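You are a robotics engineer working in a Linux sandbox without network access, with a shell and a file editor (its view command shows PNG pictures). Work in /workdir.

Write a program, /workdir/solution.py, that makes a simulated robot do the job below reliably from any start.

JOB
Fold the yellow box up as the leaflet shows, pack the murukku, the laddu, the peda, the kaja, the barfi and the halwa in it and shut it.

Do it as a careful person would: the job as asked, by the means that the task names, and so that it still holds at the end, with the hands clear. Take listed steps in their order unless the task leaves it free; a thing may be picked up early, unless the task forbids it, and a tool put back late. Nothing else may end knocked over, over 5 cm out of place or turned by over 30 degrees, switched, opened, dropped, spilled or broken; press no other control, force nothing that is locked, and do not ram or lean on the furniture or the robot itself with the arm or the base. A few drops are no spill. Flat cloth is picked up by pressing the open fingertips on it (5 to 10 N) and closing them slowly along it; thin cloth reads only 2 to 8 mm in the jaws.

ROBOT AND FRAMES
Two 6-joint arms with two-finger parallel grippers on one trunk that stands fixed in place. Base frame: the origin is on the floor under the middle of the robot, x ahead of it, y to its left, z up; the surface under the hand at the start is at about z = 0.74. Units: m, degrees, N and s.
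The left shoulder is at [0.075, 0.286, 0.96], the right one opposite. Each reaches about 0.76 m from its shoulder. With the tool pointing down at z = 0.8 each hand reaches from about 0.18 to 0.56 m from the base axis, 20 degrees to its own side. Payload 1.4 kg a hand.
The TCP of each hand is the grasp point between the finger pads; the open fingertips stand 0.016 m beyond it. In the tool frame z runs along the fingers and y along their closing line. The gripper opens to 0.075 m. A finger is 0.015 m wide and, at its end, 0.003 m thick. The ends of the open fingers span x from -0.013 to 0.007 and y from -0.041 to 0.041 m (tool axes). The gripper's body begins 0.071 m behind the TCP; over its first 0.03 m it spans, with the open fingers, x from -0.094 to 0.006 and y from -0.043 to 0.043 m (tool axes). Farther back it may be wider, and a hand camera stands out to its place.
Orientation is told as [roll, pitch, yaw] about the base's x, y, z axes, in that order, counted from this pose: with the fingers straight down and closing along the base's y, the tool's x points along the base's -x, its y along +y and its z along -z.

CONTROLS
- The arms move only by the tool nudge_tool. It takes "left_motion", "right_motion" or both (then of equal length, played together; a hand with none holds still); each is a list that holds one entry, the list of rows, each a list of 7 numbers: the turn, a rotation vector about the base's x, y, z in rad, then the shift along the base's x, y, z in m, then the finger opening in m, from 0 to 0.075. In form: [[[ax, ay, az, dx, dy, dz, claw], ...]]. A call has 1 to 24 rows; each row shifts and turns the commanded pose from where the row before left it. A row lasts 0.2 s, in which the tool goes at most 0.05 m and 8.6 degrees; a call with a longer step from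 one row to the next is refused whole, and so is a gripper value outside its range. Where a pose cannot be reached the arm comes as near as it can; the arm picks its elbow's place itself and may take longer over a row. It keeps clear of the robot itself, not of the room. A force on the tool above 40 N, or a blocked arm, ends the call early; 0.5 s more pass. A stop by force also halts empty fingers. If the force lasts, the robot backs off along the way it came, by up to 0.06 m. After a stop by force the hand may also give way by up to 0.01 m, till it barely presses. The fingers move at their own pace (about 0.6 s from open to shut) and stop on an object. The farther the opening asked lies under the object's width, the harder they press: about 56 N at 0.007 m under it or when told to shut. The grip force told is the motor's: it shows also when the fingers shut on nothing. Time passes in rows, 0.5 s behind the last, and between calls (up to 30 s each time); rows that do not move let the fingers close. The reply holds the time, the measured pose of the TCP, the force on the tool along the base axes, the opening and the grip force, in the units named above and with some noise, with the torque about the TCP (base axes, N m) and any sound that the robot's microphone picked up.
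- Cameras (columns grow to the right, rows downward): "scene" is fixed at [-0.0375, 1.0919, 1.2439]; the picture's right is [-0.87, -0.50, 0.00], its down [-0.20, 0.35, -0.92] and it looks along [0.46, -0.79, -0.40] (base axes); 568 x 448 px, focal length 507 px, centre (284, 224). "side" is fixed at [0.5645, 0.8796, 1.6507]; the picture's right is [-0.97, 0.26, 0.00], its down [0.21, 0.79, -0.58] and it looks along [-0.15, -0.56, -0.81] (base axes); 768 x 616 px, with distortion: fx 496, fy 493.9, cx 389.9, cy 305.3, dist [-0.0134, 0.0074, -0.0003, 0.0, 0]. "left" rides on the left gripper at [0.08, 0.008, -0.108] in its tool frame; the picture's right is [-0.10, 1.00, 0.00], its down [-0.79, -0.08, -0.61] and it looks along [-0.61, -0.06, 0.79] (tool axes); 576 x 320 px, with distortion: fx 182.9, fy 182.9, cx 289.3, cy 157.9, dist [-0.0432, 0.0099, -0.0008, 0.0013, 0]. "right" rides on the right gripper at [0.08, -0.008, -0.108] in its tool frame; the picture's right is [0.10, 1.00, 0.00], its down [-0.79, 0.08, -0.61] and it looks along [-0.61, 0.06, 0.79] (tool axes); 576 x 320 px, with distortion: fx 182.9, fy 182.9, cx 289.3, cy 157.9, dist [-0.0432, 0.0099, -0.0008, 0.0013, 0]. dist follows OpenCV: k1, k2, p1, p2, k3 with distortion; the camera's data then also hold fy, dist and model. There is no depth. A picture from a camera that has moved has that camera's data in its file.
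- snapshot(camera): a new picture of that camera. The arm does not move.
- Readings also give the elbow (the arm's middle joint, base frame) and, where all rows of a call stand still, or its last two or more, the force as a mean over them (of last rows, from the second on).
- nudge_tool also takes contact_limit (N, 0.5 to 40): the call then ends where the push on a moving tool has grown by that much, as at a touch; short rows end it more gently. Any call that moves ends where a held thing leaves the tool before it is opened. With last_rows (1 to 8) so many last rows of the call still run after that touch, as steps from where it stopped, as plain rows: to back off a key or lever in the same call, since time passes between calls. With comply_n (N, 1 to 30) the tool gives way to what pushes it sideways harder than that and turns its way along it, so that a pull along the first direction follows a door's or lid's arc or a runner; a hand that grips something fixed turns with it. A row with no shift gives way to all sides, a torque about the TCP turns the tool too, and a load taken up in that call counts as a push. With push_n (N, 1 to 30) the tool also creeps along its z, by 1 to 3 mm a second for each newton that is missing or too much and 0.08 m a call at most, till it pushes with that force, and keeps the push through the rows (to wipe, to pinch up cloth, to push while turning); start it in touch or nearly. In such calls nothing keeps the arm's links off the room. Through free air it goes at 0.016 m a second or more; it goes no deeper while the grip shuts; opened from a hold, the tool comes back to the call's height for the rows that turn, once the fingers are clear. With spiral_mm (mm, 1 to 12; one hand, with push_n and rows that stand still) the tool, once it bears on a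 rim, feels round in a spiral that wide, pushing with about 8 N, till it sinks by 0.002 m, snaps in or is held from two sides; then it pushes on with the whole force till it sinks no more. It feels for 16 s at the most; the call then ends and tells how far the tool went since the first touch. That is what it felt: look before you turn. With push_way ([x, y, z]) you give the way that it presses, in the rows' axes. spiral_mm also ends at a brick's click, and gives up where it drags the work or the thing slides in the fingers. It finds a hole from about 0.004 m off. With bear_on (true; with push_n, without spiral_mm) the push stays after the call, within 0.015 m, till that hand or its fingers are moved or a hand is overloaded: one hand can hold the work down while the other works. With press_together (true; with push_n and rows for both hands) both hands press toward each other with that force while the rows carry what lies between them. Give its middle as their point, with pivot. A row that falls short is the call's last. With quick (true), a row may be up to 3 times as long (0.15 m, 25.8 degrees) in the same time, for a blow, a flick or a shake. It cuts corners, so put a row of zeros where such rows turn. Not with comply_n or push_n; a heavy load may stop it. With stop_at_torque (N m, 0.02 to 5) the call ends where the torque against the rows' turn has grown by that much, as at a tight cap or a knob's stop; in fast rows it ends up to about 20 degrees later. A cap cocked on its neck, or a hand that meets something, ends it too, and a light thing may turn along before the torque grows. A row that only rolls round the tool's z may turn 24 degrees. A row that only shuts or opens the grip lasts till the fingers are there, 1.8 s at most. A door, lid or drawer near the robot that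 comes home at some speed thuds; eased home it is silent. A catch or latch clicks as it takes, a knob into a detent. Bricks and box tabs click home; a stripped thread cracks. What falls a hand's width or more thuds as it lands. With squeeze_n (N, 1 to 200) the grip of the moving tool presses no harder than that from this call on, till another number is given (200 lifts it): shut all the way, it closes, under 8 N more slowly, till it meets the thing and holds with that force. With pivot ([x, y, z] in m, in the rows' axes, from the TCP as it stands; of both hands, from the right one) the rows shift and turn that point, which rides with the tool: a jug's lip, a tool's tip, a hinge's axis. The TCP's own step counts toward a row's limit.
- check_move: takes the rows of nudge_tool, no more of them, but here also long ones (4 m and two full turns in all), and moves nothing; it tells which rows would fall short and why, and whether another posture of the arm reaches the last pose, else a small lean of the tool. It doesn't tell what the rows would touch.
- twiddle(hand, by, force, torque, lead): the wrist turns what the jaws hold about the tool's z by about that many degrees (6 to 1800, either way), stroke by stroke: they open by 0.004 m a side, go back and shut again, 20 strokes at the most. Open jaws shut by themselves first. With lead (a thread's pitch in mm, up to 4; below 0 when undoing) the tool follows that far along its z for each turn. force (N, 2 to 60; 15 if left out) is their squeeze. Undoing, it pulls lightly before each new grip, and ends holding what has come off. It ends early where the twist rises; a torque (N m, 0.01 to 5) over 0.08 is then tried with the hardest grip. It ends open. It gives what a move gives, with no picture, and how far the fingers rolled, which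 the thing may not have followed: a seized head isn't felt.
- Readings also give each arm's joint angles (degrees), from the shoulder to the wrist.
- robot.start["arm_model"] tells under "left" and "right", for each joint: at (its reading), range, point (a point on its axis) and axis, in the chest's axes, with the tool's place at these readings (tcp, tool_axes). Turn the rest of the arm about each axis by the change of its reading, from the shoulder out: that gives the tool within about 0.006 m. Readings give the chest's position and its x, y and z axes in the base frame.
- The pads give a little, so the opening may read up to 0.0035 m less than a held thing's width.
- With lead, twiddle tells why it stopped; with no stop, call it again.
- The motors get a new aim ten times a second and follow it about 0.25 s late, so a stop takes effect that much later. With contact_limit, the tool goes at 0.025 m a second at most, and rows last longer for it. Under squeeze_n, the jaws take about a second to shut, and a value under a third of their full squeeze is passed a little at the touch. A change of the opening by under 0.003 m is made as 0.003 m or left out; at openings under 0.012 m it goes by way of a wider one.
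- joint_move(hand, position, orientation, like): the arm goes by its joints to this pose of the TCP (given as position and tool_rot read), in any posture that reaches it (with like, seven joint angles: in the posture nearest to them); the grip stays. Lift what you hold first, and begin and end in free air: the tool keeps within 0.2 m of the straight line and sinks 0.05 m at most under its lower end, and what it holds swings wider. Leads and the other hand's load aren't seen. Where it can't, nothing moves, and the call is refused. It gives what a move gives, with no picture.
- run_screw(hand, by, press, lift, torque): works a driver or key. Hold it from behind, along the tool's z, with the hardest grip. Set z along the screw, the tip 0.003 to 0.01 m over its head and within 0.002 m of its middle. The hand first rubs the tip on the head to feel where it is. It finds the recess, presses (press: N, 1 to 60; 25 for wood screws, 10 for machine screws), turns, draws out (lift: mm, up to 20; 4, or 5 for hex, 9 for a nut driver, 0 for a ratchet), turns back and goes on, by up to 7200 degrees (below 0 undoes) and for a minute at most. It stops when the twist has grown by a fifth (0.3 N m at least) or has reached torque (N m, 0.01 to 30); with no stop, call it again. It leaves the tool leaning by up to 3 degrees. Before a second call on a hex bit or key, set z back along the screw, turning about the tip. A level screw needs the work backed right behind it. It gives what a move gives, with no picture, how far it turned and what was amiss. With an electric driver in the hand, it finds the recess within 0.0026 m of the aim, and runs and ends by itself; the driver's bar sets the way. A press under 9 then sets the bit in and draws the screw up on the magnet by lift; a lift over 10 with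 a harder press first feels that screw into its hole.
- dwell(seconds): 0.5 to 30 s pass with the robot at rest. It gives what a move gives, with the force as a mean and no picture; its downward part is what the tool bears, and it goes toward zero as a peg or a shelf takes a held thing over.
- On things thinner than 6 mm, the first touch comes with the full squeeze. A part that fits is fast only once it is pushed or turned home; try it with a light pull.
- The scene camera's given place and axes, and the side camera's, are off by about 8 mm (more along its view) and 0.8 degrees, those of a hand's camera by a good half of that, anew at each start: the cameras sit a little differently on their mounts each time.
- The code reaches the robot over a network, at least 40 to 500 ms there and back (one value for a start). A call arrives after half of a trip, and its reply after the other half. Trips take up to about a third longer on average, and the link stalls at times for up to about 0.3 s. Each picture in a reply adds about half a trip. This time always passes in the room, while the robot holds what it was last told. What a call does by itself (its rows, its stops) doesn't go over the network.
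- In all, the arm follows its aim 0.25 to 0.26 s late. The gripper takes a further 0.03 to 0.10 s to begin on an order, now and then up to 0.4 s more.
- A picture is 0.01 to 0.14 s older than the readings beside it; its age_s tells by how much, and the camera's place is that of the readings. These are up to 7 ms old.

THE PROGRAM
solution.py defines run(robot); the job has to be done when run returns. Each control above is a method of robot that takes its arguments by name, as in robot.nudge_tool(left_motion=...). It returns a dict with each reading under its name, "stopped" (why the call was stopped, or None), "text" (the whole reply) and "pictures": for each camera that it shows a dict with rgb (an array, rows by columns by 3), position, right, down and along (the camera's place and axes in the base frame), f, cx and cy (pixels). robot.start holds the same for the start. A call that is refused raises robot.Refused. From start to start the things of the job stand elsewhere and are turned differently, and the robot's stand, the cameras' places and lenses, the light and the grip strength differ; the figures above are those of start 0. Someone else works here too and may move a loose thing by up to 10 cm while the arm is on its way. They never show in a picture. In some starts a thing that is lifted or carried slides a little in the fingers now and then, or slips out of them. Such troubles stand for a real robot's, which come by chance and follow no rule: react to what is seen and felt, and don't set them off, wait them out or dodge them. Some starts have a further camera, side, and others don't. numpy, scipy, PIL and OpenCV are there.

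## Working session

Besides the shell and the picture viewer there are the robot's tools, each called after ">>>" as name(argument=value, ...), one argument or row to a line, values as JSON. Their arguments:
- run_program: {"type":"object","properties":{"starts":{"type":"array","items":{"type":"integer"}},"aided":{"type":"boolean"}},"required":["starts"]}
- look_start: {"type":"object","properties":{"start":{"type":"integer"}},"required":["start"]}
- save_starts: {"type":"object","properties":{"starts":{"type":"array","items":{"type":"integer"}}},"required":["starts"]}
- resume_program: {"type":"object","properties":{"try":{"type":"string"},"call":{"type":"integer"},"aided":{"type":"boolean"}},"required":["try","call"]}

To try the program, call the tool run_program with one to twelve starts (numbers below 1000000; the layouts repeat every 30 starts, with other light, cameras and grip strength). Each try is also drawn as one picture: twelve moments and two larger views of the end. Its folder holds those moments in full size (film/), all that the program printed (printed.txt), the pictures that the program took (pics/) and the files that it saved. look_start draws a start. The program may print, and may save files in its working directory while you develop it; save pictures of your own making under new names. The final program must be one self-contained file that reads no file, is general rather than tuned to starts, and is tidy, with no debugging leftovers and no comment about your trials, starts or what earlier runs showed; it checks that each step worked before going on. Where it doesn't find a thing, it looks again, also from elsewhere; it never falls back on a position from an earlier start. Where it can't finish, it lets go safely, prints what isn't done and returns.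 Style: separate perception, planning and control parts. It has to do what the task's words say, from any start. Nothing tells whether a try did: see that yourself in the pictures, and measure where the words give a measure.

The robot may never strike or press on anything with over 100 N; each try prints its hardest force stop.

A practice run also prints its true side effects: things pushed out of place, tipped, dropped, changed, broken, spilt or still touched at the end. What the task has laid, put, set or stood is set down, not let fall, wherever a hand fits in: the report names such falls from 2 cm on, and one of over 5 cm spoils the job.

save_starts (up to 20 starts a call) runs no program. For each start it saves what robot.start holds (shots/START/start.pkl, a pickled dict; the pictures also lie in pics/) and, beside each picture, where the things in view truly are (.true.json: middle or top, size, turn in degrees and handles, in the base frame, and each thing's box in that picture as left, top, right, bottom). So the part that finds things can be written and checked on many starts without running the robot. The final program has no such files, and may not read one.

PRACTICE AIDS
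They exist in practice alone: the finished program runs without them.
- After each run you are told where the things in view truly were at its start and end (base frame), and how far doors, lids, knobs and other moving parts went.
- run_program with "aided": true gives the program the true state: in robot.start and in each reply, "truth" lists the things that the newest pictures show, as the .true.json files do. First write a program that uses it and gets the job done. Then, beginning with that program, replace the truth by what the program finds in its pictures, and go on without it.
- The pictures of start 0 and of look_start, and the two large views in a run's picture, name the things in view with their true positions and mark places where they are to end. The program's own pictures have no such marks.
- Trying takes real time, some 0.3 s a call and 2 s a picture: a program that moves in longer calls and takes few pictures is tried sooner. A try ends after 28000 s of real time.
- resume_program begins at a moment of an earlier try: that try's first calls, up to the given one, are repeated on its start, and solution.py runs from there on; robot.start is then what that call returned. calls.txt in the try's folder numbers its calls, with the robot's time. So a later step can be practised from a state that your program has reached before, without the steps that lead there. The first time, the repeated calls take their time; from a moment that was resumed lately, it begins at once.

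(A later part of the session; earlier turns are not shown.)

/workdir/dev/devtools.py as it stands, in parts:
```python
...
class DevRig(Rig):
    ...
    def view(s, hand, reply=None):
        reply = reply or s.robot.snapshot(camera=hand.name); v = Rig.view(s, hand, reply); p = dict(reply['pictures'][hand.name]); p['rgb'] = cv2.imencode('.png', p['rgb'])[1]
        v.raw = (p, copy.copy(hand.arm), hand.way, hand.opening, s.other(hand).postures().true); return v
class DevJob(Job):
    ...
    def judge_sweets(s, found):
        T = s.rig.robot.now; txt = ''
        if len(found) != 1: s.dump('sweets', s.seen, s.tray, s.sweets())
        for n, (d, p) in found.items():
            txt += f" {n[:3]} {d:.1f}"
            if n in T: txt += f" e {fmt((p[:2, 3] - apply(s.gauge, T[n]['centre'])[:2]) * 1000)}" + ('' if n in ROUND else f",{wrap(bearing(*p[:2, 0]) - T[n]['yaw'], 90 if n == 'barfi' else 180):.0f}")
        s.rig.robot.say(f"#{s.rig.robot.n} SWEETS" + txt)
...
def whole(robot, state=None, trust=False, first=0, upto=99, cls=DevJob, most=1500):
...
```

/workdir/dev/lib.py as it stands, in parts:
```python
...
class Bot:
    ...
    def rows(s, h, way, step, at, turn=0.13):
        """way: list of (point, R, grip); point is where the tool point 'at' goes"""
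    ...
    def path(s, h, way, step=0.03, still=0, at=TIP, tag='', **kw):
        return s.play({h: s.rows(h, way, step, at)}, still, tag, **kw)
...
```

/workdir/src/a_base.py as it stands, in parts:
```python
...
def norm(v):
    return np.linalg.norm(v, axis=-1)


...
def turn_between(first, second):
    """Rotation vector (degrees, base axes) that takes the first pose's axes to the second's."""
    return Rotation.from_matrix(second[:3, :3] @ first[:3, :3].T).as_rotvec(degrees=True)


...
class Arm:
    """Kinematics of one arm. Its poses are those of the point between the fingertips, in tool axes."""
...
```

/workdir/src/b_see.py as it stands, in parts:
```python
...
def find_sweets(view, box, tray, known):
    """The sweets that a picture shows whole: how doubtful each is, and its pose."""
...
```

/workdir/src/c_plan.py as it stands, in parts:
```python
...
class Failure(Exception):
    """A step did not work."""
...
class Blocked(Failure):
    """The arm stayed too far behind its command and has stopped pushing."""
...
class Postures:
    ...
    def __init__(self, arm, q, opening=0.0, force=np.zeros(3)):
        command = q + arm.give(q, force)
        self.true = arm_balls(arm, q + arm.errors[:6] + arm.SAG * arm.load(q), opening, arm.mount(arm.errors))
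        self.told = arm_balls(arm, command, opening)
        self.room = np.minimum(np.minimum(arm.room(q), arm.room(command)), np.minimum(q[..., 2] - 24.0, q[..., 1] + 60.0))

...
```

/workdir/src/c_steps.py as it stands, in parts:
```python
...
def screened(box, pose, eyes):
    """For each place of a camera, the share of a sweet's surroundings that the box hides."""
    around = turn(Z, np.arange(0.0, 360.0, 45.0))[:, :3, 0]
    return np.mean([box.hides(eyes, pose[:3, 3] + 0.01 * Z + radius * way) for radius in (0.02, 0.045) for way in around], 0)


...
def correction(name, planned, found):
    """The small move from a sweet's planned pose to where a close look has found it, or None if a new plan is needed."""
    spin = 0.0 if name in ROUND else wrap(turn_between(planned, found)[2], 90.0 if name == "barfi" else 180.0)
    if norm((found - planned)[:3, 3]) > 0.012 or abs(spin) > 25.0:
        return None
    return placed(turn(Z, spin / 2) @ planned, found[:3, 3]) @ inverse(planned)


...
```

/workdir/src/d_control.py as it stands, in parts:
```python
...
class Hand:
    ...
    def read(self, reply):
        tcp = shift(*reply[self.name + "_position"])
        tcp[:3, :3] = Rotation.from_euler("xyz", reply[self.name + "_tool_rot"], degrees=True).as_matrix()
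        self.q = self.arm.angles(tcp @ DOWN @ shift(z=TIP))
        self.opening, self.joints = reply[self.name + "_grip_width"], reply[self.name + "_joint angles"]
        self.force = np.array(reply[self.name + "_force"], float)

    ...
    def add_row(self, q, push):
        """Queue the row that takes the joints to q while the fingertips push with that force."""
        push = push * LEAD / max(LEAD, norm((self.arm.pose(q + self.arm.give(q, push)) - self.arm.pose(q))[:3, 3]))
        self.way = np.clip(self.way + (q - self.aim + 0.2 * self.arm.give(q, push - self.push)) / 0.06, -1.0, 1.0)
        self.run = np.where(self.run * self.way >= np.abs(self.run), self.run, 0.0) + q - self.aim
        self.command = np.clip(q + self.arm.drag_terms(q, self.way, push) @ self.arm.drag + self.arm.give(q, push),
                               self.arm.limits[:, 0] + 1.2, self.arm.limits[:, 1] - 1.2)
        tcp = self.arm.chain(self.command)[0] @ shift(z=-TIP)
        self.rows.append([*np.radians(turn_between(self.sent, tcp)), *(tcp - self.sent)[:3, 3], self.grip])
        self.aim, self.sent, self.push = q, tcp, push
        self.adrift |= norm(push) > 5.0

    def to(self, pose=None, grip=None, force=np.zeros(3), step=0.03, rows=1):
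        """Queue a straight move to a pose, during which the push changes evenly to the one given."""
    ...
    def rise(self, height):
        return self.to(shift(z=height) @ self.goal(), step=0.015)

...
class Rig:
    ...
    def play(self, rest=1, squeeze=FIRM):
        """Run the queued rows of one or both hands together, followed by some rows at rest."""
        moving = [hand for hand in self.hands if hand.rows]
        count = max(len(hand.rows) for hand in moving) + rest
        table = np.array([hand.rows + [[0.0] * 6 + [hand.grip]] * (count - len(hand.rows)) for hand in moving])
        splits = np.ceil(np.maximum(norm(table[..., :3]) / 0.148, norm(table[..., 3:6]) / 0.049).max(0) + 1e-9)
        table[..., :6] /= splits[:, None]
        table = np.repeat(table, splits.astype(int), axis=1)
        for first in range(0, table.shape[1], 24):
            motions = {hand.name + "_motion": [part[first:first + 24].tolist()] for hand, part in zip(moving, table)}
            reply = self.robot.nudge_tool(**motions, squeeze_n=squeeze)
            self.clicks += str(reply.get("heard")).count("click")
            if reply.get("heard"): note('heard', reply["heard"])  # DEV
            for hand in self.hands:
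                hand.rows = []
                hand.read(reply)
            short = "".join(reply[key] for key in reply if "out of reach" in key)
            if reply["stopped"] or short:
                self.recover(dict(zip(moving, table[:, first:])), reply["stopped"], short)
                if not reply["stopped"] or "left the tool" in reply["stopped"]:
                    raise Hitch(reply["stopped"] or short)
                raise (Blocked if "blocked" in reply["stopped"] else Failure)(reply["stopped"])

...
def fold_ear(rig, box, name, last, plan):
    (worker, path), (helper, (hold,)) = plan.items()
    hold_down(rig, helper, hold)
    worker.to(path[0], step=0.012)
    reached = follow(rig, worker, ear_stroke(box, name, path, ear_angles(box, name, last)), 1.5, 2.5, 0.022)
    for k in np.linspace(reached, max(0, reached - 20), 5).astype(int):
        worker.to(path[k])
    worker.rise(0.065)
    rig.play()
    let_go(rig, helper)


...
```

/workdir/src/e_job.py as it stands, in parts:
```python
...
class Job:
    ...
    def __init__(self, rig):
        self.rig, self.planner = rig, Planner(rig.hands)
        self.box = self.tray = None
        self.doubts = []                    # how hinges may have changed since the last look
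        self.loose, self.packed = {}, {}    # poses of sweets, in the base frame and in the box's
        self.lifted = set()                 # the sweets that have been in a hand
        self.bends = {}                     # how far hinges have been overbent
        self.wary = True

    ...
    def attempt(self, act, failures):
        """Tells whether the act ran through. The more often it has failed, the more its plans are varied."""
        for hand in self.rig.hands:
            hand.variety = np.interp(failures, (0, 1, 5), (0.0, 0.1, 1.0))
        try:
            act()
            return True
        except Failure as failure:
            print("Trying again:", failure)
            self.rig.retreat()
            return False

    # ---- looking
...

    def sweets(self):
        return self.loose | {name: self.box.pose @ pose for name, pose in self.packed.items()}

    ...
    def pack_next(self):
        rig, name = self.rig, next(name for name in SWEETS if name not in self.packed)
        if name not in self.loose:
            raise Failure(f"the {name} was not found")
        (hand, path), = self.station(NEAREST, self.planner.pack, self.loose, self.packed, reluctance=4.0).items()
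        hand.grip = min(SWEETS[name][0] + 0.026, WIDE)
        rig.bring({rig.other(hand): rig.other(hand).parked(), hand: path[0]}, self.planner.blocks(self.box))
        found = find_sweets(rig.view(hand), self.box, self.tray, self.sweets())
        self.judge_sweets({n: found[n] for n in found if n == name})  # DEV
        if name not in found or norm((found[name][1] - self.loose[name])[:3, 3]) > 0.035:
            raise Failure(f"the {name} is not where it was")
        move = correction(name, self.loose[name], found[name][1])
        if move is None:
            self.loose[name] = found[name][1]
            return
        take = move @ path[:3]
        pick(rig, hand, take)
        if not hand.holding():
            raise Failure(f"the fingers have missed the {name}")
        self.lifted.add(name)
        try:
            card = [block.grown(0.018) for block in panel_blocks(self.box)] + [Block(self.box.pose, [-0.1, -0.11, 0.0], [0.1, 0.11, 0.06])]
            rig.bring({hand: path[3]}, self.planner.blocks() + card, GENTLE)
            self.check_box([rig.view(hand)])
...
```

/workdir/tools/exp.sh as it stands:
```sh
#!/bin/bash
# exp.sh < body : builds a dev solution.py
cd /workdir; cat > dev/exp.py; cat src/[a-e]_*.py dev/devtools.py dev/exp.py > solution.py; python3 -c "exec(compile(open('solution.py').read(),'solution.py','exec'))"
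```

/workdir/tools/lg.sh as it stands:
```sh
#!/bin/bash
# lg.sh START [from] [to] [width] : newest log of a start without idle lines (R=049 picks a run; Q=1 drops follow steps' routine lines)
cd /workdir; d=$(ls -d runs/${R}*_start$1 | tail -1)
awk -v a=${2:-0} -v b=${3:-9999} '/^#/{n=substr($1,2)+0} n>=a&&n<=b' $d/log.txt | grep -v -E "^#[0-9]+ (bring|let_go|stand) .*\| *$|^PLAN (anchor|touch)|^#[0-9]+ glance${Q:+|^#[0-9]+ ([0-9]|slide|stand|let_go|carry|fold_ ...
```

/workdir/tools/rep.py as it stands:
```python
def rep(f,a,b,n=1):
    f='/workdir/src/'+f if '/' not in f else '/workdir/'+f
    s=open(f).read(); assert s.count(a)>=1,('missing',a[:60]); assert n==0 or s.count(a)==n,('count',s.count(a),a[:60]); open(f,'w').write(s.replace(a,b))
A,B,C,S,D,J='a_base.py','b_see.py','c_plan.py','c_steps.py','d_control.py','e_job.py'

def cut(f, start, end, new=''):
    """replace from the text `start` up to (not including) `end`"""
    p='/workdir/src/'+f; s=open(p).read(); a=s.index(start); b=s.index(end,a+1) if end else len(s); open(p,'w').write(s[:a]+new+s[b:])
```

```bash
cd /workdir; cat /tmp/el.py; python3 /tmp/el.py 094 2>&1 | tail -14
```

```text
import pickle,glob,re,collections,numpy as np,sys
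for d in sorted(glob.glob('/workdir/runs/09[34]_start*')+sys.argv[1:]):
    try: f=open(d+'/raw.pkl','rb')
    except: continue
    R={}
    while True:
        try: r=pickle.load(f); R[r[0]]=r
        except EOFError: break
    L=open(d+'/log.txt').read().splitlines(); tags={}; plan=''
    for l in L:
        m=re.match(r'PLAN (?!anchor|touch|look|bent|heard)(\D+?) [lr]\s?\d',l)
        if m: plan=m.group(1)
        m=re.match(r'#(\d+) (\S+)',l)
        if m: tags[int(m.group(1))]=(plan,m.group(2))
    out=collections.defaultdict(list)
    for k,(_,name,kw,r) in R.items():
        if name!='nudge_tool': continue
        for h in ('left','right'):
            if h+'_motion' in kw and r[h+'_joint angles'][3]<40:
                t=tags.get(k,tags.get(k+1,('','')))
                out[h[0]+':'+t[0][:18]].append(f"{r[h+'_joint angles'][3]:.0f}"+('B' if r['stopped'] and 'blocked' in r['stopped'] else ''))
    print(d[-12:],int(d.split('start')[1])%30,'; '.join(f"{k} {min(v)}x{len(v)}"+(' B%d'%sum('B' in x for x in v) if any('B' in x for x in v) else '') for k,v in out.items()))
093_start114 24 
/093_start98 8 
094_start106 16 r:fold the left fron 32x2
094_start107 17 r:fold the right bac 27x3
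094_start114 24 r:slide the box 34x3; r:raise the right si 37x11; r:fold the right bac 27x9 B2; r:roll the front wal 31x14 B7
094_start115 25 r:fold the left fron 35x2; r:fold the right bac 35x1; r:roll the front wal 25x7
094_start116 26 r:slide the box 36x1; r:lift the lid 38x1; r:crease the wings 33x1; r:crease the tuck fl 39x3
094_start117 27 r:slide the box 30x1; r:fold the right bac 36x2; r:roll the front wal 40x1; r:crease the tuck fl 35x1
094_start118 28 
094_start119 29 r:raise the right si 32x10; r:fold the left fron 33x2; r:fold the right bac 35x1; r:fold the left back 37x2; r:roll the front wal 33x6; r:tuck the flap in 34x2
094_start121 1 r:raise the right si 17x7; r:slide the box 35x1; r:fold the right bac 40x1; r:fold the left back 40x1; r:roll the front wal 33x5; r:lift the lid 33x2; l:crease the tuck fl 39x1; r:crease the tuck fl 32x2; r:tuck the flap in 39x1
094_start130 10 r:raise the right si 37x2; r:slide the box 31x1; r:fold the right bac 26x4; r:roll the front wal 38x3; r:lift the lid 39x1; r:crease the wings 35x1; l:crease the tuck fl 37x3
094_start140 20 r:raise the right si 38x13; r:slide the box 34x2; r:fold the right bac 35x2; r:roll the front wal 26x6; r:lift the lid 37x2; r:crease the wings 40x1; r:crease the tuck fl 39x2; r:lower the lid 38x2; r:tuck the flap in 27x2
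094_start144 24 r:slide the box 35x2; r:fold the right bac 24Bx6 B1; r:roll the front wal 28Bx8 B4; r:crease the tuck fl 35x1; r:tuck the flap in 39x2
```

```bash
cd /workdir; sed -n '/^class Arm/,/^def /p' src/a_base.py | head -80; grep -n "rows" dev/devtools.py | head -20
```

```text
class Arm:
    """Kinematics of one arm. Its poses are those of the point between the fingertips, in tool axes."""

    JOINTS = [0, 1, 3, 4, 5, 6]
    NEUTRAL = np.array([0.0, 0.0, 90.0, 0.0, 90.0, 0.0])       # upper arm upright, the rest straight ahead
    SAG = np.array([0.0, 0.05, 0.0, 0.56, 0.6, 0.0])           # degrees that a link bends per N m
    PLAY = np.array([0.17, 0.07, 0.0, 0.03, 0.09, 0.07])       # degrees that a link trails its motor
    STIFFNESS = np.array([80.0, 85.0, 85.0, 14.0, 12.0, 10.0])  # N m per rad
    WEIGHTS = np.array([0.0, 12.7, 8.8, 4.4, 3.4, 5.4])        # N
    # Errors: joint zeros (6), shift and tilt of the base (3 + 2), shift and turn of the camera (3 + 3).
    ERROR_MEAN = np.r_[np.zeros(10), -0.5, np.zeros(6)]
    ERROR_SPREAD = np.r_[0.3, 0.5, 0.5, 3.0, 0.6, 2.5, 0.010, 0.005, 0.005, 0.4, 0.4, [0.005] * 3, [0.35] * 3]
    # Drag: friction at no load (6, degrees), friction per load (6), share of the weight that no motor bears (1).
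    DRAG_MEAN = np.r_[0.25, 0.5, 0.5, 0.6, 0.75, 0.8, [0.18] * 6, 0.05]
    DRAG_SPREAD = np.r_[[0.2] * 6, [0.06] * 6, 0.06]

    def __init__(self, description, chest):
        self.limits = np.array(description["range"], float)[self.JOINTS]
        self.zero = np.array(description["at"], float)[self.JOINTS]
        self.points = apply(chest, np.array(description["point"], float)[self.JOINTS])
        self.axes = unit(np.array(description["axis"], float)[self.JOINTS] @ chest[:3, :3].T)
        tool = shift(*description["tcp"])
        tool[:3, :3] = Rotation.from_matrix(np.array(description["tool_axes"], float).T).as_matrix()
        self.tool = chest @ tool @ shift(z=TIP)
        self.tool, self.axes, self.points = self.chain(self.NEUTRAL)[:3]
        self.zero = self.NEUTRAL
        self.errors, self.drag = self.ERROR_MEAN, self.DRAG_MEAN
        self.eye = np.eye(4)                                       # the camera's pose in the tool
        self.cast = None                                           # the camera's colour cast

    def chain(self, q):
        """The tool's pose, the joints' axes and points on them, and each link's motion from neutral."""
        link, links = np.eye(4), []
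        for joint, (axis, point) in enumerate(zip(self.axes, self.points)):
            motion = turn(axis, q[..., joint] - self.zero[joint])
            motion[..., :3, 3] = point - motion[..., :3, :3] @ point
            link = link @ motion
            links.append(link)
        links = np.stack(links, -3)
        axes = (links[..., :3, :3] @ self.axes[..., None])[..., 0]
        points = (links[..., :3, :3] @ self.points[..., None])[..., 0] + links[..., :3, 3]
        return link @ self.tool, axes, points, links

    def unchain(self, pose):
        """Joint angles for a pose, elbow up. Beyond the arm's reach the elbow's angle passes its limit."""
        base, shoulder, elbow, bend = self.points[:4]
        wrist = np.array([self.points[4, 0], *self.points[5, 1:]])
        motion = pose @ inverse(self.tool)
        reach = apply(motion, wrist) - base
        swing = bearing(reach[..., 0], reach[..., 1])
        hand = turn(Z, -swing) @ motion
        pitch = bearing(hand[..., 0, 0], -hand[..., 2, 0])
        yaw = np.degrees(np.arcsin(np.clip(hand[..., 1, 0], -1.0, 1.0)))
        roll = bearing(hand[..., 1, 1], -hand[..., 1, 2])
        first, upper, fore, last = (v[0] - 1j * v[2] for v in (shoulder - base, elbow - shoulder, bend - elbow, wrist - bend))
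        span = norm(reach[..., :2]) - 1j * reach[..., 2] - first - last * np.exp(1j * np.radians(pitch))
        cosine = (abs(span) ** 2 - abs(upper) ** 2 - abs(fore) ** 2) / (2 * abs(upper) * abs(fore))
        knee = np.arccos(np.clip(cosine, -1.0, 1.0)) - np.angle(fore / upper)
        lift = np.degrees(np.angle(span / (upper + fore * np.exp(1j * knee))))
        knee = np.degrees(knee)
        angles = np.stack([swing, lift, knee, wrap(pitch - lift - knee), yaw, roll], -1)
        return self.NEUTRAL + angles * np.sign(self.axes.sum(1))

    def angles(self, pose):
        """Like unchain, without what the small skews of the axes leave over."""
        q = self.unchain(pose)
        return q + wrap(q - self.unchain(self.chain(q)[0]))

    def load(self, q):
        """The torque of the arm's own weight on each joint."""
        pose, axes, points = self.chain(q)[:3]
        centres = np.concatenate([(points[..., :3, :] + points[..., 1:4, :]) / 2, points[..., 4:, :],
                                  apply(pose, [[-0.044, 0.0, -0.101]])], -2)
        beyond = np.triu(np.ones((6, 6))) * self.WEIGHTS
        return (axes * cross(beyond @ centres - beyond.sum(1)[:, None] * points, -Z)).sum(-1)

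    def torques(self, q, force):
        pose, axes, points = self.chain(q)[:3]
        return (cross(axes, pose[..., None, :3, 3] - points) * np.asarray(force)[..., None, :]).sum(-1)

35:        moving = [h for h in s.hands if h.rows]; tag = s.tag or sys._getframe(1).f_code.co_name; s.tag = ''
46:    def recover(s, rows, stopped, short):
47:        if stopped and 'blocked' in stopped: s.robot.say('LAG', *[s.lag(h) for h in rows])
48:        Rig.recover(s, rows, stopped, short)
```

```bash
cd /workdir; R=094 tools/lg.sh 144 | grep -n -B9 -A7 "#23[789] " | cut -c1-190 | head -50
```

```text
145-#228 7/53 t1.5 r 129,-124,7 e 6,7,10 F -2,-3,0 | rbe=-8
146-#229 17/53 t0.2 r 137,-94,15 e 4,0,6 F -4,-3,1 | rbe=15
147-#230 25/53 t0.0 r 127,-70,24 e 5,-5,-3 F -4,-5,0 | rbe=40 rs=92
148-#231 30/53 t0.9 r 113,-61,29 e 6,-5,-3 F 1,-1,-2 | rbe=64
149-#232 36/53 t1.8 r 98,-56,33 e 1,-3,-1 F 4,3,1 | rbe=99
150-#233 42/53 t2.2 r 79,-53,33 e 2,-8,-2 F 5,4,2 | rbe=129
151-#234 49/53 t2.2 r 56,-62,31 e 0,-8,-4 F 3,3,-0 | rbe=157 rs=88
152-#235 53/53 t1.2 r 46,-74,29 e -1,-9,-9 F 3,3,0 | rbe=168 rs=80
153-LAG  [r lag -1.1,1.9,-12.2,5.4,3.0,-0.7 51mm 6.0deg]
154:#237 STOP fold_ear stopped in row 12 (right hand): the arm was blocked (hand on something outside); the commanded pose is now the measured one | 380,2
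155:#237 FAIL stopped in row 12 (right hand): the arm was blocked (hand on something outside); the commanded pose is now the measured 
156:#239 STOP retreat stopped in row 3 (right hand): the force on the tool passed its limit at 40 N (the readings are from after the stop); the commanded 
157-#240 retreat l -60,50,63 e 2,-1,2 F -1,0,-0 | 378,206,2 rbe=166 rs=71
158-#241 retreat r 28,-93,59 e 6,0,11 F -1,0,-1 | 376,197,2 rbe=97 rs=73
159-#244 bring r -44,-98,137 e 2,1,1 F 2,3,0 | rbe=96 rs=74
160-#247 LOOK 324/379 368,197,2 e 1,0,0 rs=73(-0) rbe=95(-1)
161-#247 DONE fold the right back ear t=442 real=630 cpu=45
162-PLAN fold the left back ear l12:-2.02 r313:0.99 gap 27
163-#253 hold_down r -60,-50,3 e -3,-1,1 F 0,-1,15
```

```bash
cd /workdir; python3 - <<'E'
exec(open('/workdir/tools/rep.py').read())
rep(A,'''        self.cast = None                                           # the camera's colour cast
''','''        self.cast = None                                           # the camera's colour cast
        self.stretch = self.STRETCH                                # the elbow's angle that plans keep above
''')
rep(A,'''    SAG = np.array(''','''    STRETCH = 24.0                                             # the elbow's angle at which the arm is all but straight
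    SAG = np.array(''')
rep(C,'q[..., 2] - 24.0','q[..., 2] - arm.stretch')
rep(D,'''        """Queue the row that takes the joints to q while the fingertips push with that force."""
''','''        """Queue the row that takes the joints to q while the fingertips push with that force, and how many rows' time it needs."""
''')
rep(D,'''        self.rows.append([*np.radians(turn_between(self.sent, tcp)), *(tcp - self.sent)[:3, 3], self.grip])
''','''        pace = np.interp(min(q[2], self.aim[2]), (35.0, 55.0), (2.0, 7.0), right=np.inf) if norm(push) < 0.1 else np.inf
        self.rows.append([*np.radians(turn_between(self.sent, tcp)), *(tcp - self.sent)[:3, 3], self.grip, np.abs(q - self.aim)[1:3].max() / pace])
''')
rep(D,'''        table = np.array([hand.rows + [[0.0] * 6 + [hand.grip]] * (count - len(hand.rows)) for hand in moving])
        splits = np.ceil(np.maximum(norm(table[..., :3]) / 0.148, norm(table[..., 3:6]) / 0.049).max(0) + 1e-9)
        table[..., :6] /= splits[:, None]
        table = np.repeat(table, splits.astype(int), axis=1)
''','''        table = np.array([hand.rows + [[0.0] * 6 + [hand.grip, 0.0]] * (count - len(hand.rows)) for hand in moving])
        splits = np.ceil(np.max([norm(table[..., :3]) / 0.148, norm(table[..., 3:6]) / 0.049, table[..., 7]], (0, 1)) + 1e-9)
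        table[..., :6] /= splits[:, None]
        table = np.repeat(table[..., :7], splits.astype(int), axis=1)
''')
rep(D,'''        worker.to(path[k])
    worker.rise(0.065)''','''        worker.to(path[k], rows=2)
    worker.rise(0.065)''')
rep(J,'''            print("Trying again:", failure)
''','''            print("Trying again:", failure)
            for hand in self.rig.hands:    # an arm that has stuck while stretched out is kept more bent
                hand.arm.stretch = min(hand.q[2] + 2.0, 36.0) if isinstance(failure, Blocked) and 24.0 < hand.q[2] < 40.0 else Arm.STRETCH
''')
rep(J,'''        found = find_sweets(rig.view(hand), self.box, self.tray, self.sweets())
        self.judge_sweets({n: found[n] for n in found if n == name})  # DEV
        if name not in found or norm((found[name][1] - self.loose[name])[:3, 3]) > 0.035:
            raise Failure(f"the {name} is not where it was")
        move = correction(name, self.loose[name], found[name][1])
        if move is None:
            self.loose[name] = found[name][1]
            return
''','''        pose = self.look_closely(hand, name)
        move = correction(name, self.loose[name], pose)
        if move is None:
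            self.loose[name] = pose
            return
''')
rep(J,'''    def sweets(self):
''','''    def look_closely(self, hand, name):
        """The pose of the sweet under a hand. One that is missed from there, but seen again from afar, is merely hidden."""
        found, pose = find_sweets(self.rig.view(hand), self.box, self.tray, self.sweets()), self.loose[name]
        self.judge_sweets({n: found[n] for n in found if n == name})  # DEV
        missed, self.missed = self.missed, None
        if name in found and norm((found[name][1] - pose)[:3, 3]) < 0.035:
            return found[name][1]
        if missed is None or norm((missed - pose)[:3, 3]) > 0.015:
            self.missed = pose
            raise Failure(f"the {name} is not where it was")
        return pose

    def sweets(self):
''')
rep(J,'''        self.bends = {} ''','''        self.missed = None                  # where the last close look has missed its sweet
        self.bends = {} ''')
E
sed -n 1,140p dev/devtools.py
```

```text
import pickle, sys, time, os, traceback
np.set_printoptions(precision=1, suppress=True, linewidth=220, legacy='1.25')
KEY = {n: ''.join(w[0] for w in n.split()) for n in Box.PANELS}
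def fmt(v, d=0): return ','.join(f'{x:.{d}f}'.replace('-0', '0') if abs(x) < .5 and d == 0 else f'{x:.{d}f}' for x in v)
def xyw(P): return np.array([P[0, 3] * 1000, P[1, 3] * 1000, bearing(*P[:2, 0])])
class Spy:
    """wraps the robot: remembers truth, logs"""
    def __init__(s, robot):
        s.r = robot; s.start = robot.start; s.Refused = robot.Refused; s.T = {}; s.now = {}; s.n = 0; s.note(robot.start); s.out = open('log.txt', 'w'); s.last = robot.start; s.shown = {}; s.t0 = time.time()
    def note(s, r, keep=False):
        if 'truth' in r: s.now = (s.now if keep else {}) | {t['name'].replace('yellow box ', '').replace('lid wing', 'wing').replace('lid flap', 'tuck flap'): t for t in r['truth']}; s.T.update(s.now)
    def say(s, *a): print(*a, file=s.out, flush=True)
    def __getattr__(s, name):
        def call(**kw):
            r = getattr(s.r, name)(**kw); s.n += 1; s.note(r, name == 'snapshot')
            if 't' in r: s.last = r
            if name != 'snapshot': pickle.dump((s.n, name, kw, {k: v for k, v in r.items() if k not in ('pictures', 'truth')}), open('raw.pkl', 'ab'))
            return r
        return call
    def pose(s):
        b = s.now.get('yellow box')
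        if b: return shift(*b['centre'][:2], TABLE_Z) @ turn(Z, b['yaw'] + 90.0)
        f, k = s.now.get('left side'), s.now.get('right side')
        if f and k: f, k = np.array(f['pivot']), np.array(k['pivot']); return shift(*(f + k)[:2] / 2, TABLE_Z) @ turn(Z, bearing(*(f - k)[:2]) - 90)
    def angles(s):
        b = s.now.get('yellow box'); items = {}
        if b: items['box'] = f"{b['centre'][0]*1000:.0f},{b['centre'][1]*1000:.0f},{b['yaw']+90:.0f}" + (f" t{b['tilt']}" if b['tilt'] else '')
        for n, t in sorted(s.now.items()):
            if 'now' in t: items[n] = f"{KEY.get(n, n)}={round(t['now'])}"
        out = [v for k, v in items.items() if s.shown.get(k, v[:v.find('=')] + '=0') != v]; s.shown.update(items)
        return '| ' + ' '.join(out)
class DevRig(Rig):
    tag = ''; job = None; verbose = False
    def play(s, rest=1, squeeze=FIRM):
        moving = [h for h in s.hands if h.rows]; tag = s.tag or sys._getframe(1).f_code.co_name; s.tag = ''
        try: Rig.play(s, rest, squeeze)
        except Failure as e: s.robot.say(f'#{s.robot.n} STOP {tag}', str(e)[:200], s.robot.angles()); raise
        I = inverse(s.job.frame); txt = ''
        for h in moving:
            a, b = I @ h.goal(), I @ h.pose()
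            txt += f" {h.name[0]} {fmt(a[:3,3]*1000)} e {fmt((b-a)[:3,3]*1000)} F {fmt(I[:3,:3]@h.force)}" + (f" g{h.opening*1000:.0f}" if h.opening > .001 else '') + s.lag(h) * s.verbose
        s.robot.say(f"#{s.robot.n} {tag}{txt}", s.robot.angles())
    def lag(s, h):
        m = h.arm.chain(h.q)[0] @ shift(z=-TIP)
        return f" [{h.name[0]} lag {fmt(h.command - h.q, 1)} {norm((h.sent - m)[:3, 3]) * 1000:.0f}mm {norm(turn_between(m, h.sent)):.1f}deg]"
    def recover(s, rows, stopped, short):
        if stopped and 'blocked' in stopped: s.robot.say('LAG', *[s.lag(h) for h in rows])
        Rig.recover(s, rows, stopped, short)
    def view(s, hand, reply=None):
        reply = reply or s.robot.snapshot(camera=hand.name); v = Rig.view(s, hand, reply); p = dict(reply['pictures'][hand.name]); p['rgb'] = cv2.imencode('.png', p['rgb'])[1]
        v.raw = (p, copy.copy(hand.arm), hand.way, hand.opening, s.other(hand).postures().true); return v
class DevJob(Job):
    gauge = frame = np.eye(4); trust = False
    def dump(s, kind, views, *more):
        pickle.dump(([v.raw for v in views], s.rig.robot.now, s.truth(), s.gauge, *more), open(f'{kind}{s.rig.robot.n:04d}.pkl', 'wb'))
    def truth(s):
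        P = s.rig.robot.pose(); now = s.rig.robot.now
        return (None if P is None else s.gauge @ P), {n: now[n]['now'] for n in Box.PANELS if n in now and 'now' in now[n]}
    def take_views(s, targets, wish):
        s.seen = Job.take_views(s, targets, wish); return s.seen
    def survey(s):
        Job.survey(s); spy = s.rig.robot; s.frame = s.box.pose
        if 'yellow box' in spy.T:
            spy.now = dict(spy.T); s.gauge = s.box.pose @ inverse(spy.pose()); t = spy.T.get('pink tray')
            spy.say('LOOK box', fmt(xyw(s.box.pose)), 'gauge', fmt(xyw(s.box.pose) - xyw(spy.pose()), 1), 'tray', fmt(xyw(s.tray)), t and fmt((s.tray[:2, 3] - apply(s.gauge, t['centre'])[:2]) * 1000))
        s.save()
    def judge(s, views, found):
        spy = s.rig.robot; P, A = s.truth(); s.dump('look', views, (s.box.pose, s.box.angles), s.doubts); wide, due, shown = find_box.log
        txt = f"#{spy.n} LOOK {'wide ' * wide}{shown.sum():.0f}/{due.sum():.0f}"
        if found:
            e = np.zeros(3) if P is None else xyw(inverse(P) @ found.pose); doubted = [n for d in s.doubts for n in d]
            txt += f" {fmt(xyw(found.pose))} e {fmt(e)} " + ' '.join(f"{KEY[n]}={a:.0f}" + (f"({a - A[n]:+.0f})" if n in A else '') for n, a in found.angles.items() if n in doubted or abs(a - A.get(n, a)) > 4 and n not in FRONT[1:])
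            if not s.trust and (norm(e[:2]) > 6 or abs(e[2]) > 3 or any(abs(found.angles[n] - A[n]) > (14 if n in FRONT[1:] or 'wing' in n or 'tuck' in n else 8) for n in A)):
                txt += ' WRONG'; found = Box(found.pose if P is None else P, found.angles | A)
            s.frame = found.pose
        elif not s.trust and P is not None: txt += ' NONE'; found = Box(P, s.box.angles | A); s.frame = P
        spy.say(txt); return found
    def judge_glance(s, views):
        P, A = s.truth(); s.dump('glance', views, (s.box.pose, s.box.angles))
        s.rig.robot.say(f"#{s.rig.robot.n} {'glance' if s.wary else 'ALARM'}", fmt(box_has_moved.log), '' if P is None else 'true ' + fmt(xyw(inverse(P) @ s.box.pose)))
    def judge_sweets(s, found):
        T = s.rig.robot.now; txt = ''
        if len(found) != 1: s.dump('sweets', s.seen, s.tray, s.sweets())
        for n, (d, p) in found.items():
            txt += f" {n[:3]} {d:.1f}"
            if n in T: txt += f" e {fmt((p[:2, 3] - apply(s.gauge, T[n]['centre'])[:2]) * 1000)}" + ('' if n in ROUND else f",{wrap(bearing(*p[:2, 0]) - T[n]['yaw'], 90 if n == 'barfi' else 180):.0f}")
        s.rig.robot.say(f"#{s.rig.robot.n} SWEETS" + txt)
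    def look(s):
        Job.look(s); s.save()
    def attempt(s, act, failures):
        def wrapped():
            try: act()
            except Failure as e: s.rig.robot.say(f'#{s.rig.robot.n} FAIL', str(e)[:120]); raise
        return Job.attempt(s, wrapped, failures)
    def save(s):
        hands = [{k: v for k, v in h.__dict__.items() if k != 'arm'} | {'arm': h.arm.__dict__} for h in s.rig.hands]
        job = {k: v for k, v in s.__dict__.items() if k not in ('rig', 'planner', 'box', 'seen')}
        pickle.dump((s.rig.robot.n, hands, job, (s.box.pose, s.box.angles), [b.__dict__ for b in s.planner.fixed], s.rig.robot.T), open(f'state{s.rig.robot.n}.pkl', 'wb'))
import copyreg
Arm.cast = np.zeros(2)
copyreg.pickle(Arm, lambda a: (dict, (a.__dict__,)))
Arm.__copy__ = lambda a: dict(a.__dict__)
def blank(cls, d): o = cls.__new__(cls); o.__dict__.update(d); return o
def setup(robot, state=None, cls=DevJob):
    global note
    spy = Spy(robot); note = lambda *a: a[0] != 'look' and spy.say('PLAN', *a)
    if not state: rig = DevRig(spy); job = cls(rig)
    else:
        spy.n, hands, fields, box, fixed, T = pickle.load(open('/workdir/runs/' + state, 'rb')); spy.T = T | spy.T
        rig = blank(DevRig, {'robot': spy, 'clicks': 0, 'balked': False, 'hands': [blank(Hand, h | {'variety': 0.0, 'arm': blank(Arm, h['arm'])}) for h in hands]})
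        job = cls(rig); job.__dict__.update(fields); job.box = Box(*box); job.planner.furnish(job.tray); job.planner.fixed = [blank(Block, b) for b in fixed]
    rig.job = job; return job, rig
def whole(robot, state=None, trust=False, first=0, upto=99, cls=DevJob, most=1500):
    job, rig = setup(robot, state, cls); job.trust = trust; spy = rig.robot
    for task, act, goal in ([('find', job.survey, None)] * (not state) + job.steps()[first:upto]):
        try: job.achieve(act, goal); spy.say(f"#{spy.n} DONE {task} t={spy.last['t']:.0f} real={time.time() - spy.t0:.0f} cpu={time.process_time():.0f}")
        except Failure as e: spy.say('GAVE UP', task, e); print('GAVE UP', task, e); rig.retreat(); break
        except Exception: spy.say('CRASH', traceback.format_exc()[-700:]); print('CRASH', task); return job
        if spy.n > most: break
    with contextlib.suppress(Failure): rig.bring({h: h.parked() for h in rig.hands}, job.planner.blocks(job.box))
    return job
def which(robot, *states):
    def off(st): return sum(norm(h['q'] - np.delete(robot.start[h['name'] + '_joint angles'], 2)) for h in pickle.load(open('/workdir/runs/' + st, 'rb'))[1])
    return min(states, key=off)
```

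```bash
cd /workdir; sed -i 's/^Arm.cast = np.zeros(2)$/Arm.cast = np.zeros(2); Arm.stretch = Arm.STRETCH/' dev/devtools.py
cat tools/dry.py | head -40; timeout 560 python3 tools/dry.py 20 2>&1 | tail -25 | cut -c1-170
```

```text
"""dry run against a perfect fake robot: dry.py start..."""
import sys,os,pickle,glob,time
os.environ['OMP_NUM_THREADS']=os.environ['OPENBLAS_NUM_THREADS']='1'
sys.path.insert(0,'/workdir/tools'); from rect import truth
for f in sorted(glob.glob('/workdir/src/[a-e]_*.py'))+['/workdir/dev/devtools.py']: exec(compile(open(f).read(),f,'exec'))
class Fake:
    Refused=RuntimeError
    def __init__(f,s): f.start=pickle.load(open(f'/workdir/shots/{s}/start.pkl','rb')); f.s=s; f.t=0
    def nudge_tool(f,**kw):
        f.t+=.5+.2*len((kw.get('left_motion') or kw.get('right_motion'))[0]); return {'stopped':None,'t':f.t,'fake':1,'heard':'click click'*(kw['squeeze_n']==50)}
    def joint_move(f,**kw): return {'stopped':None,'t':f.t,'fake':1,'text':''}
    dwell=joint_move
_read=Hand.read
def rd(h,r):
    if 'fake' in r: h.q=h.aim; h.opening=max(h.grip,getattr(h,'thing',0))
    else: _read(h,r)
Hand.read=rd; Hand.learn_drag=lambda h:None; Hand.pose=Hand.goal
DevRig.view=lambda s,h,r=None:None
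_pick,_put=pick,put
def pick(rig,h,p): h.thing=.035; _pick(rig,h,p)
def put(rig,h,p): _put(rig,h,p); h.thing=0
_take=take_card
def take_card(rig,h,*a): h.thing=.003; _take(rig,h,*a); h.thing=0
gather_sweets=lambda v,b,t,known,l:{n:(1,p) for n,p in known.items()}
find_sweets=lambda v,b,t,known:{n:(1,p) for n,p in known.items()}
class DryJob(DevJob):
    def survey(s):
        T=truth(s.rig.robot.r.s); b=T['yellow box']; box=Box(shift(*b['centre'][:2],.74)@turn(Z,b['yaw']+90))
        S=[n for n in SWEETS if n in T]; t=T.get('pink tray'); G={n:((k//2-1)*.085,.045-.09*(k%2)) for k,n in enumerate(SWEETS)}
        tray=shift(*t['centre'][:2],.74)@turn(Z,wrap(t['yaw']+90,180)) if t else shift(*np.mean([np.array(T[n]['centre'][:2])-G[n] for n in S],0),.74)
        s.loose={n:shift(*T[n]['centre'][:2],TRAY_Z)@turn(Z,T[n].get('yaw',90)) if n in T else tray@shift(*G[n],.004)@turn(Z,90) for n in SWEETS}
        g=globals(); g['fit_blank']=lambda v,b:(box,1.); g['search_blank']=lambda v:box; g['search_box']=lambda *a:box; g['find_tray']=lambda v:tray; g['find_leaflet']=lambda v,b:(tray[0,3]+.04,tray[1,3]+.52)
        g['find_box']=lambda v,b,d:(b,1.0); g['box_has_moved']=lambda v,b:False; Job.survey(s)
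    def judge(s,v,f): s.frame=f.pose; s.rig.robot.say('LOOK',fmt(xyw(f.pose))); return f
    judge_glance=judge_sweets=lambda s,v:None
    save=lambda s:None
if __name__=='__main__':
    for s in map(int,sys.argv[1:]):
        os.makedirs(f'/tmp/dry/{s}',exist_ok=True); os.chdir(f'/tmp/dry/{s}'); t=time.time(); F=Fake(s); job=whole(F,cls=DryJob,upto=int(os.environ.get('U',99))); L=open('log.txt').read().splitlines()
        print(s,'calls',job.rig.robot.n,'t',round(F.t),'cpu',round(time.time()-t),' '.join(dict.fromkeys(l[5:] for l in L if l.startswith('LOOK'))),flush=True)
20 calls 379 t 832 cpu 98 347,236,0 365,236,0 420,204,5 365,204,5 468,204,5 365,224,0 340,184,0
```

```bash
cd /workdir; tools/exp.sh <<'E'
def run(robot): whole(robot, most=1100, trust=True)
E
```

```text
(no output)
```

>>> run_program(
  starts=[114,144,130,140,118,94,152,153,158,168],
  aided=true,
)

```text
start 114: the program ran to its end; ended at 1136 s after 572 calls; force stops 1, the hardest at 40 N; side effects: none; picture: runs/099_start114/film.png
truly, at the start (base frame, m): yellow box middle [0.305, 0.247, 0.741], turned -80.0 degrees; murukku middle [0.362, 0.005, 0.753], turned -104.0 degrees; yellow box inside top [0.306, 0.248, 0.743], turned -80.0 degrees; laddu middle [0.363, -0.085, 0.761], turned -97.0 degrees; peda middle [0.448, 0.005, 0.753], turned -90.0 degrees; kaja middle [0.449, -0.085, 0.753], turned -83.0 degrees; barfi middle [0.534, 0.006, 0.753], turned -76.0 degrees; halwa middle [0.535, -0.084, 0.754], turned -69.0 degrees; yellow box right side middle [0.326, 0.127, 0.741], turned to 0.0 degrees (shut 90.0, open 0.0); yellow box right back ear middle [0.436, 0.146, 0.741], turned to 0.0 degrees (shut 90.0, open 0.0); yellow box back wall middle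 [0.415, 0.267, 0.741], turned to -0.0 degrees (shut 90.0, open 0.0); yellow box right front ear middle [0.215, 0.108, 0.741], turned to -0.0 degrees (shut 90.0, open 0.0); yellow box front wall middle [0.194, 0.228, 0.741], turned to -0.0 degrees (shut 90.0, open 0.0); pink tray middle [0.449, -0.04, 0.747], turned -89.0 degrees; yellow box right lid wing middle [0.543, 0.176, 0.741], turned to 0.0 degrees (shut 90.0, open 0.0); dishcloth middle [0.356, -0.347, 0.759], its own corners [[0.314, -0.324, 0.741], [0.311, -0.403, 0.747], [0.453, -0.394, 0.742], [0.5, -0.272, 0.741]], 27% lying open
truly, at the end (base frame, m): yellow box middle [0.323, 0.184, 0.741], turned -92.0 degrees; murukku middle [0.295, 0.237, 0.752], turned -70.0 degrees; yellow box inside top [0.325, 0.184, 0.743], turned -92.0 degrees; laddu middle [0.289, 0.187, 0.76], turned -74.0 degrees; peda middle [0.364, 0.182, 0.752], turned -73.0 degrees; barfi middle [0.362, 0.235, 0.752], turned -38.0 degrees; dishcloth middle [0.356, -0.347, 0.759], its own corners [[0.314, -0.324, 0.741], [0.311, -0.403, 0.747], [0.453, -0.394, 0.742], [0.5, -0.272, 0.741]], 27% lying open; yellow box left side middle [0.326, 0.28, 0.767], turned to 89.9 degrees (shut 90.0, open 0.0); yellow box left lid wing middle [0.328, 0.276, 0.769], turned to 88.0 degrees (shut 90.0, open 0.0); yellow box left front ear middle [0.242, 0.253, 0.767], turned to 89.6 degrees (shut 90.0, open 0.0); yellow box left back ear middle [0.408, 0.249, 0.767], turned to 89.7 degrees (shut 90.0, open 0.0); yellow box wall top middle [0.24, 0.186, 0.793], turned to 80.1 degrees (shut 90.0, open 0.0); yellow box lid middle [0.328, 0.184, 0.789], turned to 92.2 degrees (shut 90.0, open 0.0); yellow box inner wall middle [0.243, 0.186, 0.769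], turned to 98.9 degrees (shut 90.0, open 0.0); yellow box lid flap middle [0.247, 0.186, 0.765], turned to 88.1 degrees (shut 90.0, open 0.0); yellow box front wall middle [0.236, 0.186, 0.767], turned to 89.5 degrees (shut 90.0, open 0.0)
truly, parts that move: yellow box right side turns from 90 (shut) to 0 (open) degrees: 0 at the start, 0 to 154.8 on the way, 90 at the end; yellow box right back ear turns from 90 (shut) to 0 (open) degrees: 0 at the start, -56.1 to 166.3 on the way, 89.7 at the end; yellow box back wall turns from 90 (shut) to 0 (open) degrees: -0 at the start, -0 to 90.5 on the way, 90.2 at the end; yellow box right front ear turns from 90 (shut) to 0 (open) degrees: -0 at the start, -56.2 to 171.6 on the way, 89.6 at the end; yellow box front wall turns from 90 (shut) to 0 (open) degrees: -0 at the start, -0 to 90.7 on the way, 89.5 at the end; yellow box right lid wing turns from 90 (shut) to 0 (open) degrees: 0 at the start, 0 to 107.3 on the way, 88 at the end; yellow box left side turns from 90 (shut) to 0 (open) degrees: 0 at the start, 0 to 154.3 on the way, 89.9 at the end; yellow box wall top turns from 90 (shut) to 0 (open) degrees: -0 at the start, -0 to 96 on the way, 80.1 at the end
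Trying again: stopped in row 24 (right hand): the force on the tool passed its limit at 40 N (the readings are from after the stop); the commanded pose is now the measured one
Trying again: stopped in row 4 (right hand): the arm was blocked (hand on something outside); the commanded pose is now the measured one
Trying again: the halwa is not where it was

start 144: the program ran to its end; ended at 1412 s after 685 calls; force stops 1, the hardest at 40 N; side effects: none; picture: runs/099_start144/film.png
truly, at the start (base frame, m): yellow box middle [0.305, 0.247, 0.741], turned -80.0 degrees; murukku middle [0.362, 0.005, 0.753], turned -104.0 degrees; yellow box inside top [0.306, 0.248, 0.743], turned -80.0 degrees; laddu middle [0.363, -0.085, 0.761], turned -97.0 degrees; peda middle [0.448, 0.005, 0.753], turned -90.0 degrees; kaja middle [0.449, -0.085, 0.753], turned -83.0 degrees; barfi middle [0.534, 0.006, 0.753], turned -76.0 degrees; halwa middle [0.535, -0.084, 0.754], turned -69.0 degrees; yellow box right side middle [0.326, 0.127, 0.741], turned to 0.0 degrees (shut 90.0, open 0.0); yellow box right front ear middle [0.215, 0.108, 0.741], turned to -0.0 degrees (shut 90.0, open 0.0); yellow box front wall middle [0.194, 0.228, 0.741], turned to -0.0 degrees (shut 90.0, open 0.0); yellow box wall top middle [0.166, 0.223, 0.741], turned to -0.0 degrees (shut 90.0, open 0.0); yellow box right back ear middle [0.436, 0.146, 0.741], turned to 0.0 degrees (shut 90.0, open 0.0); yellow box inner wall middle [0.138, 0.218, 0.741], turned to -0.0 degrees (shut 90.0, open 0.0); yellow box back wall middle [0.415, 0.267, 0.741], turned to -0.0 degrees (shut 90.0, open 0.0); pink tray middle [0.449, -0.04, 0.747], turned -89.0 degrees
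truly, at the end (base frame, m): yellow box middle [0.358, 0.181, 0.741], turned -98.0 degrees; murukku middle [0.331, 0.238, 0.752], turned -76.0 degrees; yellow box inside top [0.359, 0.18, 0.743], turned -98.0 degrees; laddu middle [0.402, 0.227, 0.76], turned -61.0 degrees; peda middle [0.396, 0.175, 0.752], turned -97.0 degrees; kaja middle [0.389, 0.126, 0.752], turned -110.0 degrees; barfi middle [0.325, 0.184, 0.752], turned -68.0 degrees; halwa middle [0.317, 0.131, 0.753], turned 3.0 degrees; dishcloth middle [0.356, -0.347, 0.759], its own corners [[0.314, -0.324, 0.741], [0.311, -0.403, 0.747], [0.453, -0.394, 0.742], [0.5, -0.272, 0.741]], 27% lying open; yellow box left front ear middle [0.284, 0.258, 0.767], turned to 89.6 degrees (shut 90.0, open 0.0); yellow box left side middle [0.37, 0.276, 0.767], turned to 90.5 degrees (shut 90.0, open 0.0); yellow box left lid wing middle [0.372, 0.272, 0.769], turned to 88.0 degrees (shut 90.0, open 0.0); yellow box wall top middle [0.275, 0.192, 0.793], turned to 81.7 degrees (shut 90.0, open 0.0); yellow box inner wall middle [0.279, 0.191, 0.768], turned to 97.4 degrees (shut 90.0, open 0.0); yellow box front wall middle [0.271, 0.192, 0.767], turned to 89.5 degrees (shut 90.0, open 0.0); yellow box lid middle [0.362, 0.18, 0.789], turned to 91.9 degrees (shut 90.0, open 0.0)
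truly, parts that move: yellow box right side turns from 90 (shut) to 0 (open) degrees: 0 at the start, 0 to 160.3 on the way, 90 at the end; yellow box right front ear turns from 90 (shut) to 0 (open) degrees: -0 at the start, -76.8 to 160.2 on the way, 89.6 at the end; yellow box front wall turns from 90 (shut) to 0 (open) degrees: -0 at the start, -3.1 to 90.6 on the way, 89.5 at the end; yellow box wall top turns from 90 (shut) to 0 (open) degrees: -0 at the start, -0 to 98.7 on the way, 81.7 at the end; yellow box right back ear turns from 90 (shut) to 0 (open) degrees: 0 at the start, -76.7 to 158 on the way, 90 at the end; yellow box inner wall turns from 90 (shut) to 0 (open) degrees: -0 at the start, -0 to 109.3 on the way, 97.4 at the end; yellow box back wall turns from 90 (shut) to 0 (open) degrees: -0 at the start, -0 to 90.5 on the way, 90.4 at the end; yellow box left side turns from 90 (shut) to 0 (open) degrees: 0 at the start, 0 to 158.7 on the way, 90.5 at the end
Trying again: the box is not where it was
Trying again: stopped in row 10 (right hand): the arm was blocked; the commanded pose is now the measured one
Trying again: stopped in row 12 (right hand): the arm was blocked; the commanded pose is now the measured one
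Trying again: the box is not where it was

start 130: the program ran to its end; ended at 1401 s after 612 calls; force stops 0; side effects: none; picture: runs/099_start130/film.png
truly, at the start (base frame, m): yellow box middle [0.34, 0.229, 0.741], turned -77.0 degrees; murukku middle [0.342, 0.001, 0.753], turned -99.0 degrees; yellow box inside top [0.341, 0.229, 0.743], turned -77.0 degrees; laddu middle [0.351, -0.089, 0.761], turned -92.0 degrees; peda middle [0.427, 0.009, 0.753], turned -85.0 degrees; kaja middle [0.436, -0.08, 0.753], turned -78.0 degrees; barfi middle [0.513, 0.018, 0.753], turned -71.0 degrees; halwa middle [0.522, -0.072, 0.754], turned -64.0 degrees; pink tray middle [0.432, -0.035, 0.747], turned -84.0 degrees; yellow box right side middle [0.366, 0.11, 0.741], turned to 0.0 degrees (shut 90.0, open 0.0); yellow box right front ear middle [0.256, 0.085, 0.741], turned to -0.0 degrees (shut 90.0, open 0.0); yellow box front wall middle [0.23, 0.204, 0.741], turned to -0.0 degrees (shut 90.0, open 0.0); yellow box wall top middle [0.202, 0.198, 0.741], turned to -0.0 degrees (shut 90.0, open 0.0); yellow box inner wall middle [0.174, 0.192, 0.741], turned to -0.0 degrees (shut 90.0, open 0.0); yellow box right back ear middle [0.475, 0.134, 0.741], turned to 0.0 degrees (shut 90.0, open 0.0); dishcloth middle [0.356, -0.347, 0.759], its own corners [[0.314, -0.324, 0.741], [0.311, -0.403, 0.747], [0.453, -0.394, 0.742], [0.5, -0.272, 0.741]], 27% lying open
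truly, at the end (base frame, m): yellow box middle [0.347, 0.188, 0.741], turned -92.0 degrees; murukku middle [0.319, 0.19, 0.752], turned -77.0 degrees; yellow box inside top [0.349, 0.187, 0.743], turned -92.0 degrees; laddu middle [0.314, 0.134, 0.76], turned -69.0 degrees; peda middle [0.315, 0.245, 0.752], turned -59.0 degrees; kaja middle [0.387, 0.131, 0.752], turned -66.0 degrees; barfi middle [0.387, 0.236, 0.752], turned -37.0 degrees; halwa middle [0.383, 0.191, 0.753], turned -35.0 degrees; dishcloth middle [0.356, -0.347, 0.759], its own corners [[0.314, -0.324, 0.741], [0.311, -0.403, 0.747], [0.453, -0.394, 0.742], [0.5, -0.272, 0.741]], 27% lying open; yellow box left side middle [0.349, 0.284, 0.767], turned to 90.0 degrees (shut 90.0, open 0.0); yellow box left lid wing middle [0.352, 0.28, 0.769], turned to 88.0 degrees (shut 90.0, open 0.0); yellow box left front ear middle [0.265, 0.257, 0.767], turned to 89.6 degrees (shut 90.0, open 0.0); yellow box wall top middle [0.263, 0.19, 0.793], turned to 80.9 degrees (shut 90.0, open 0.0); yellow box lid middle [0.352, 0.187, 0.789], turned to 92.3 degrees (shut 90.0, open 0.0); yellow box left back ear middle [0.432, 0.253, 0.767], turned to 89.6 degrees (shut 90.0, open 0.0); yellow box inner wall middle [0.267, 0.19, 0.768], turned to 98.2 degrees (shut 90.0, open 0.0)
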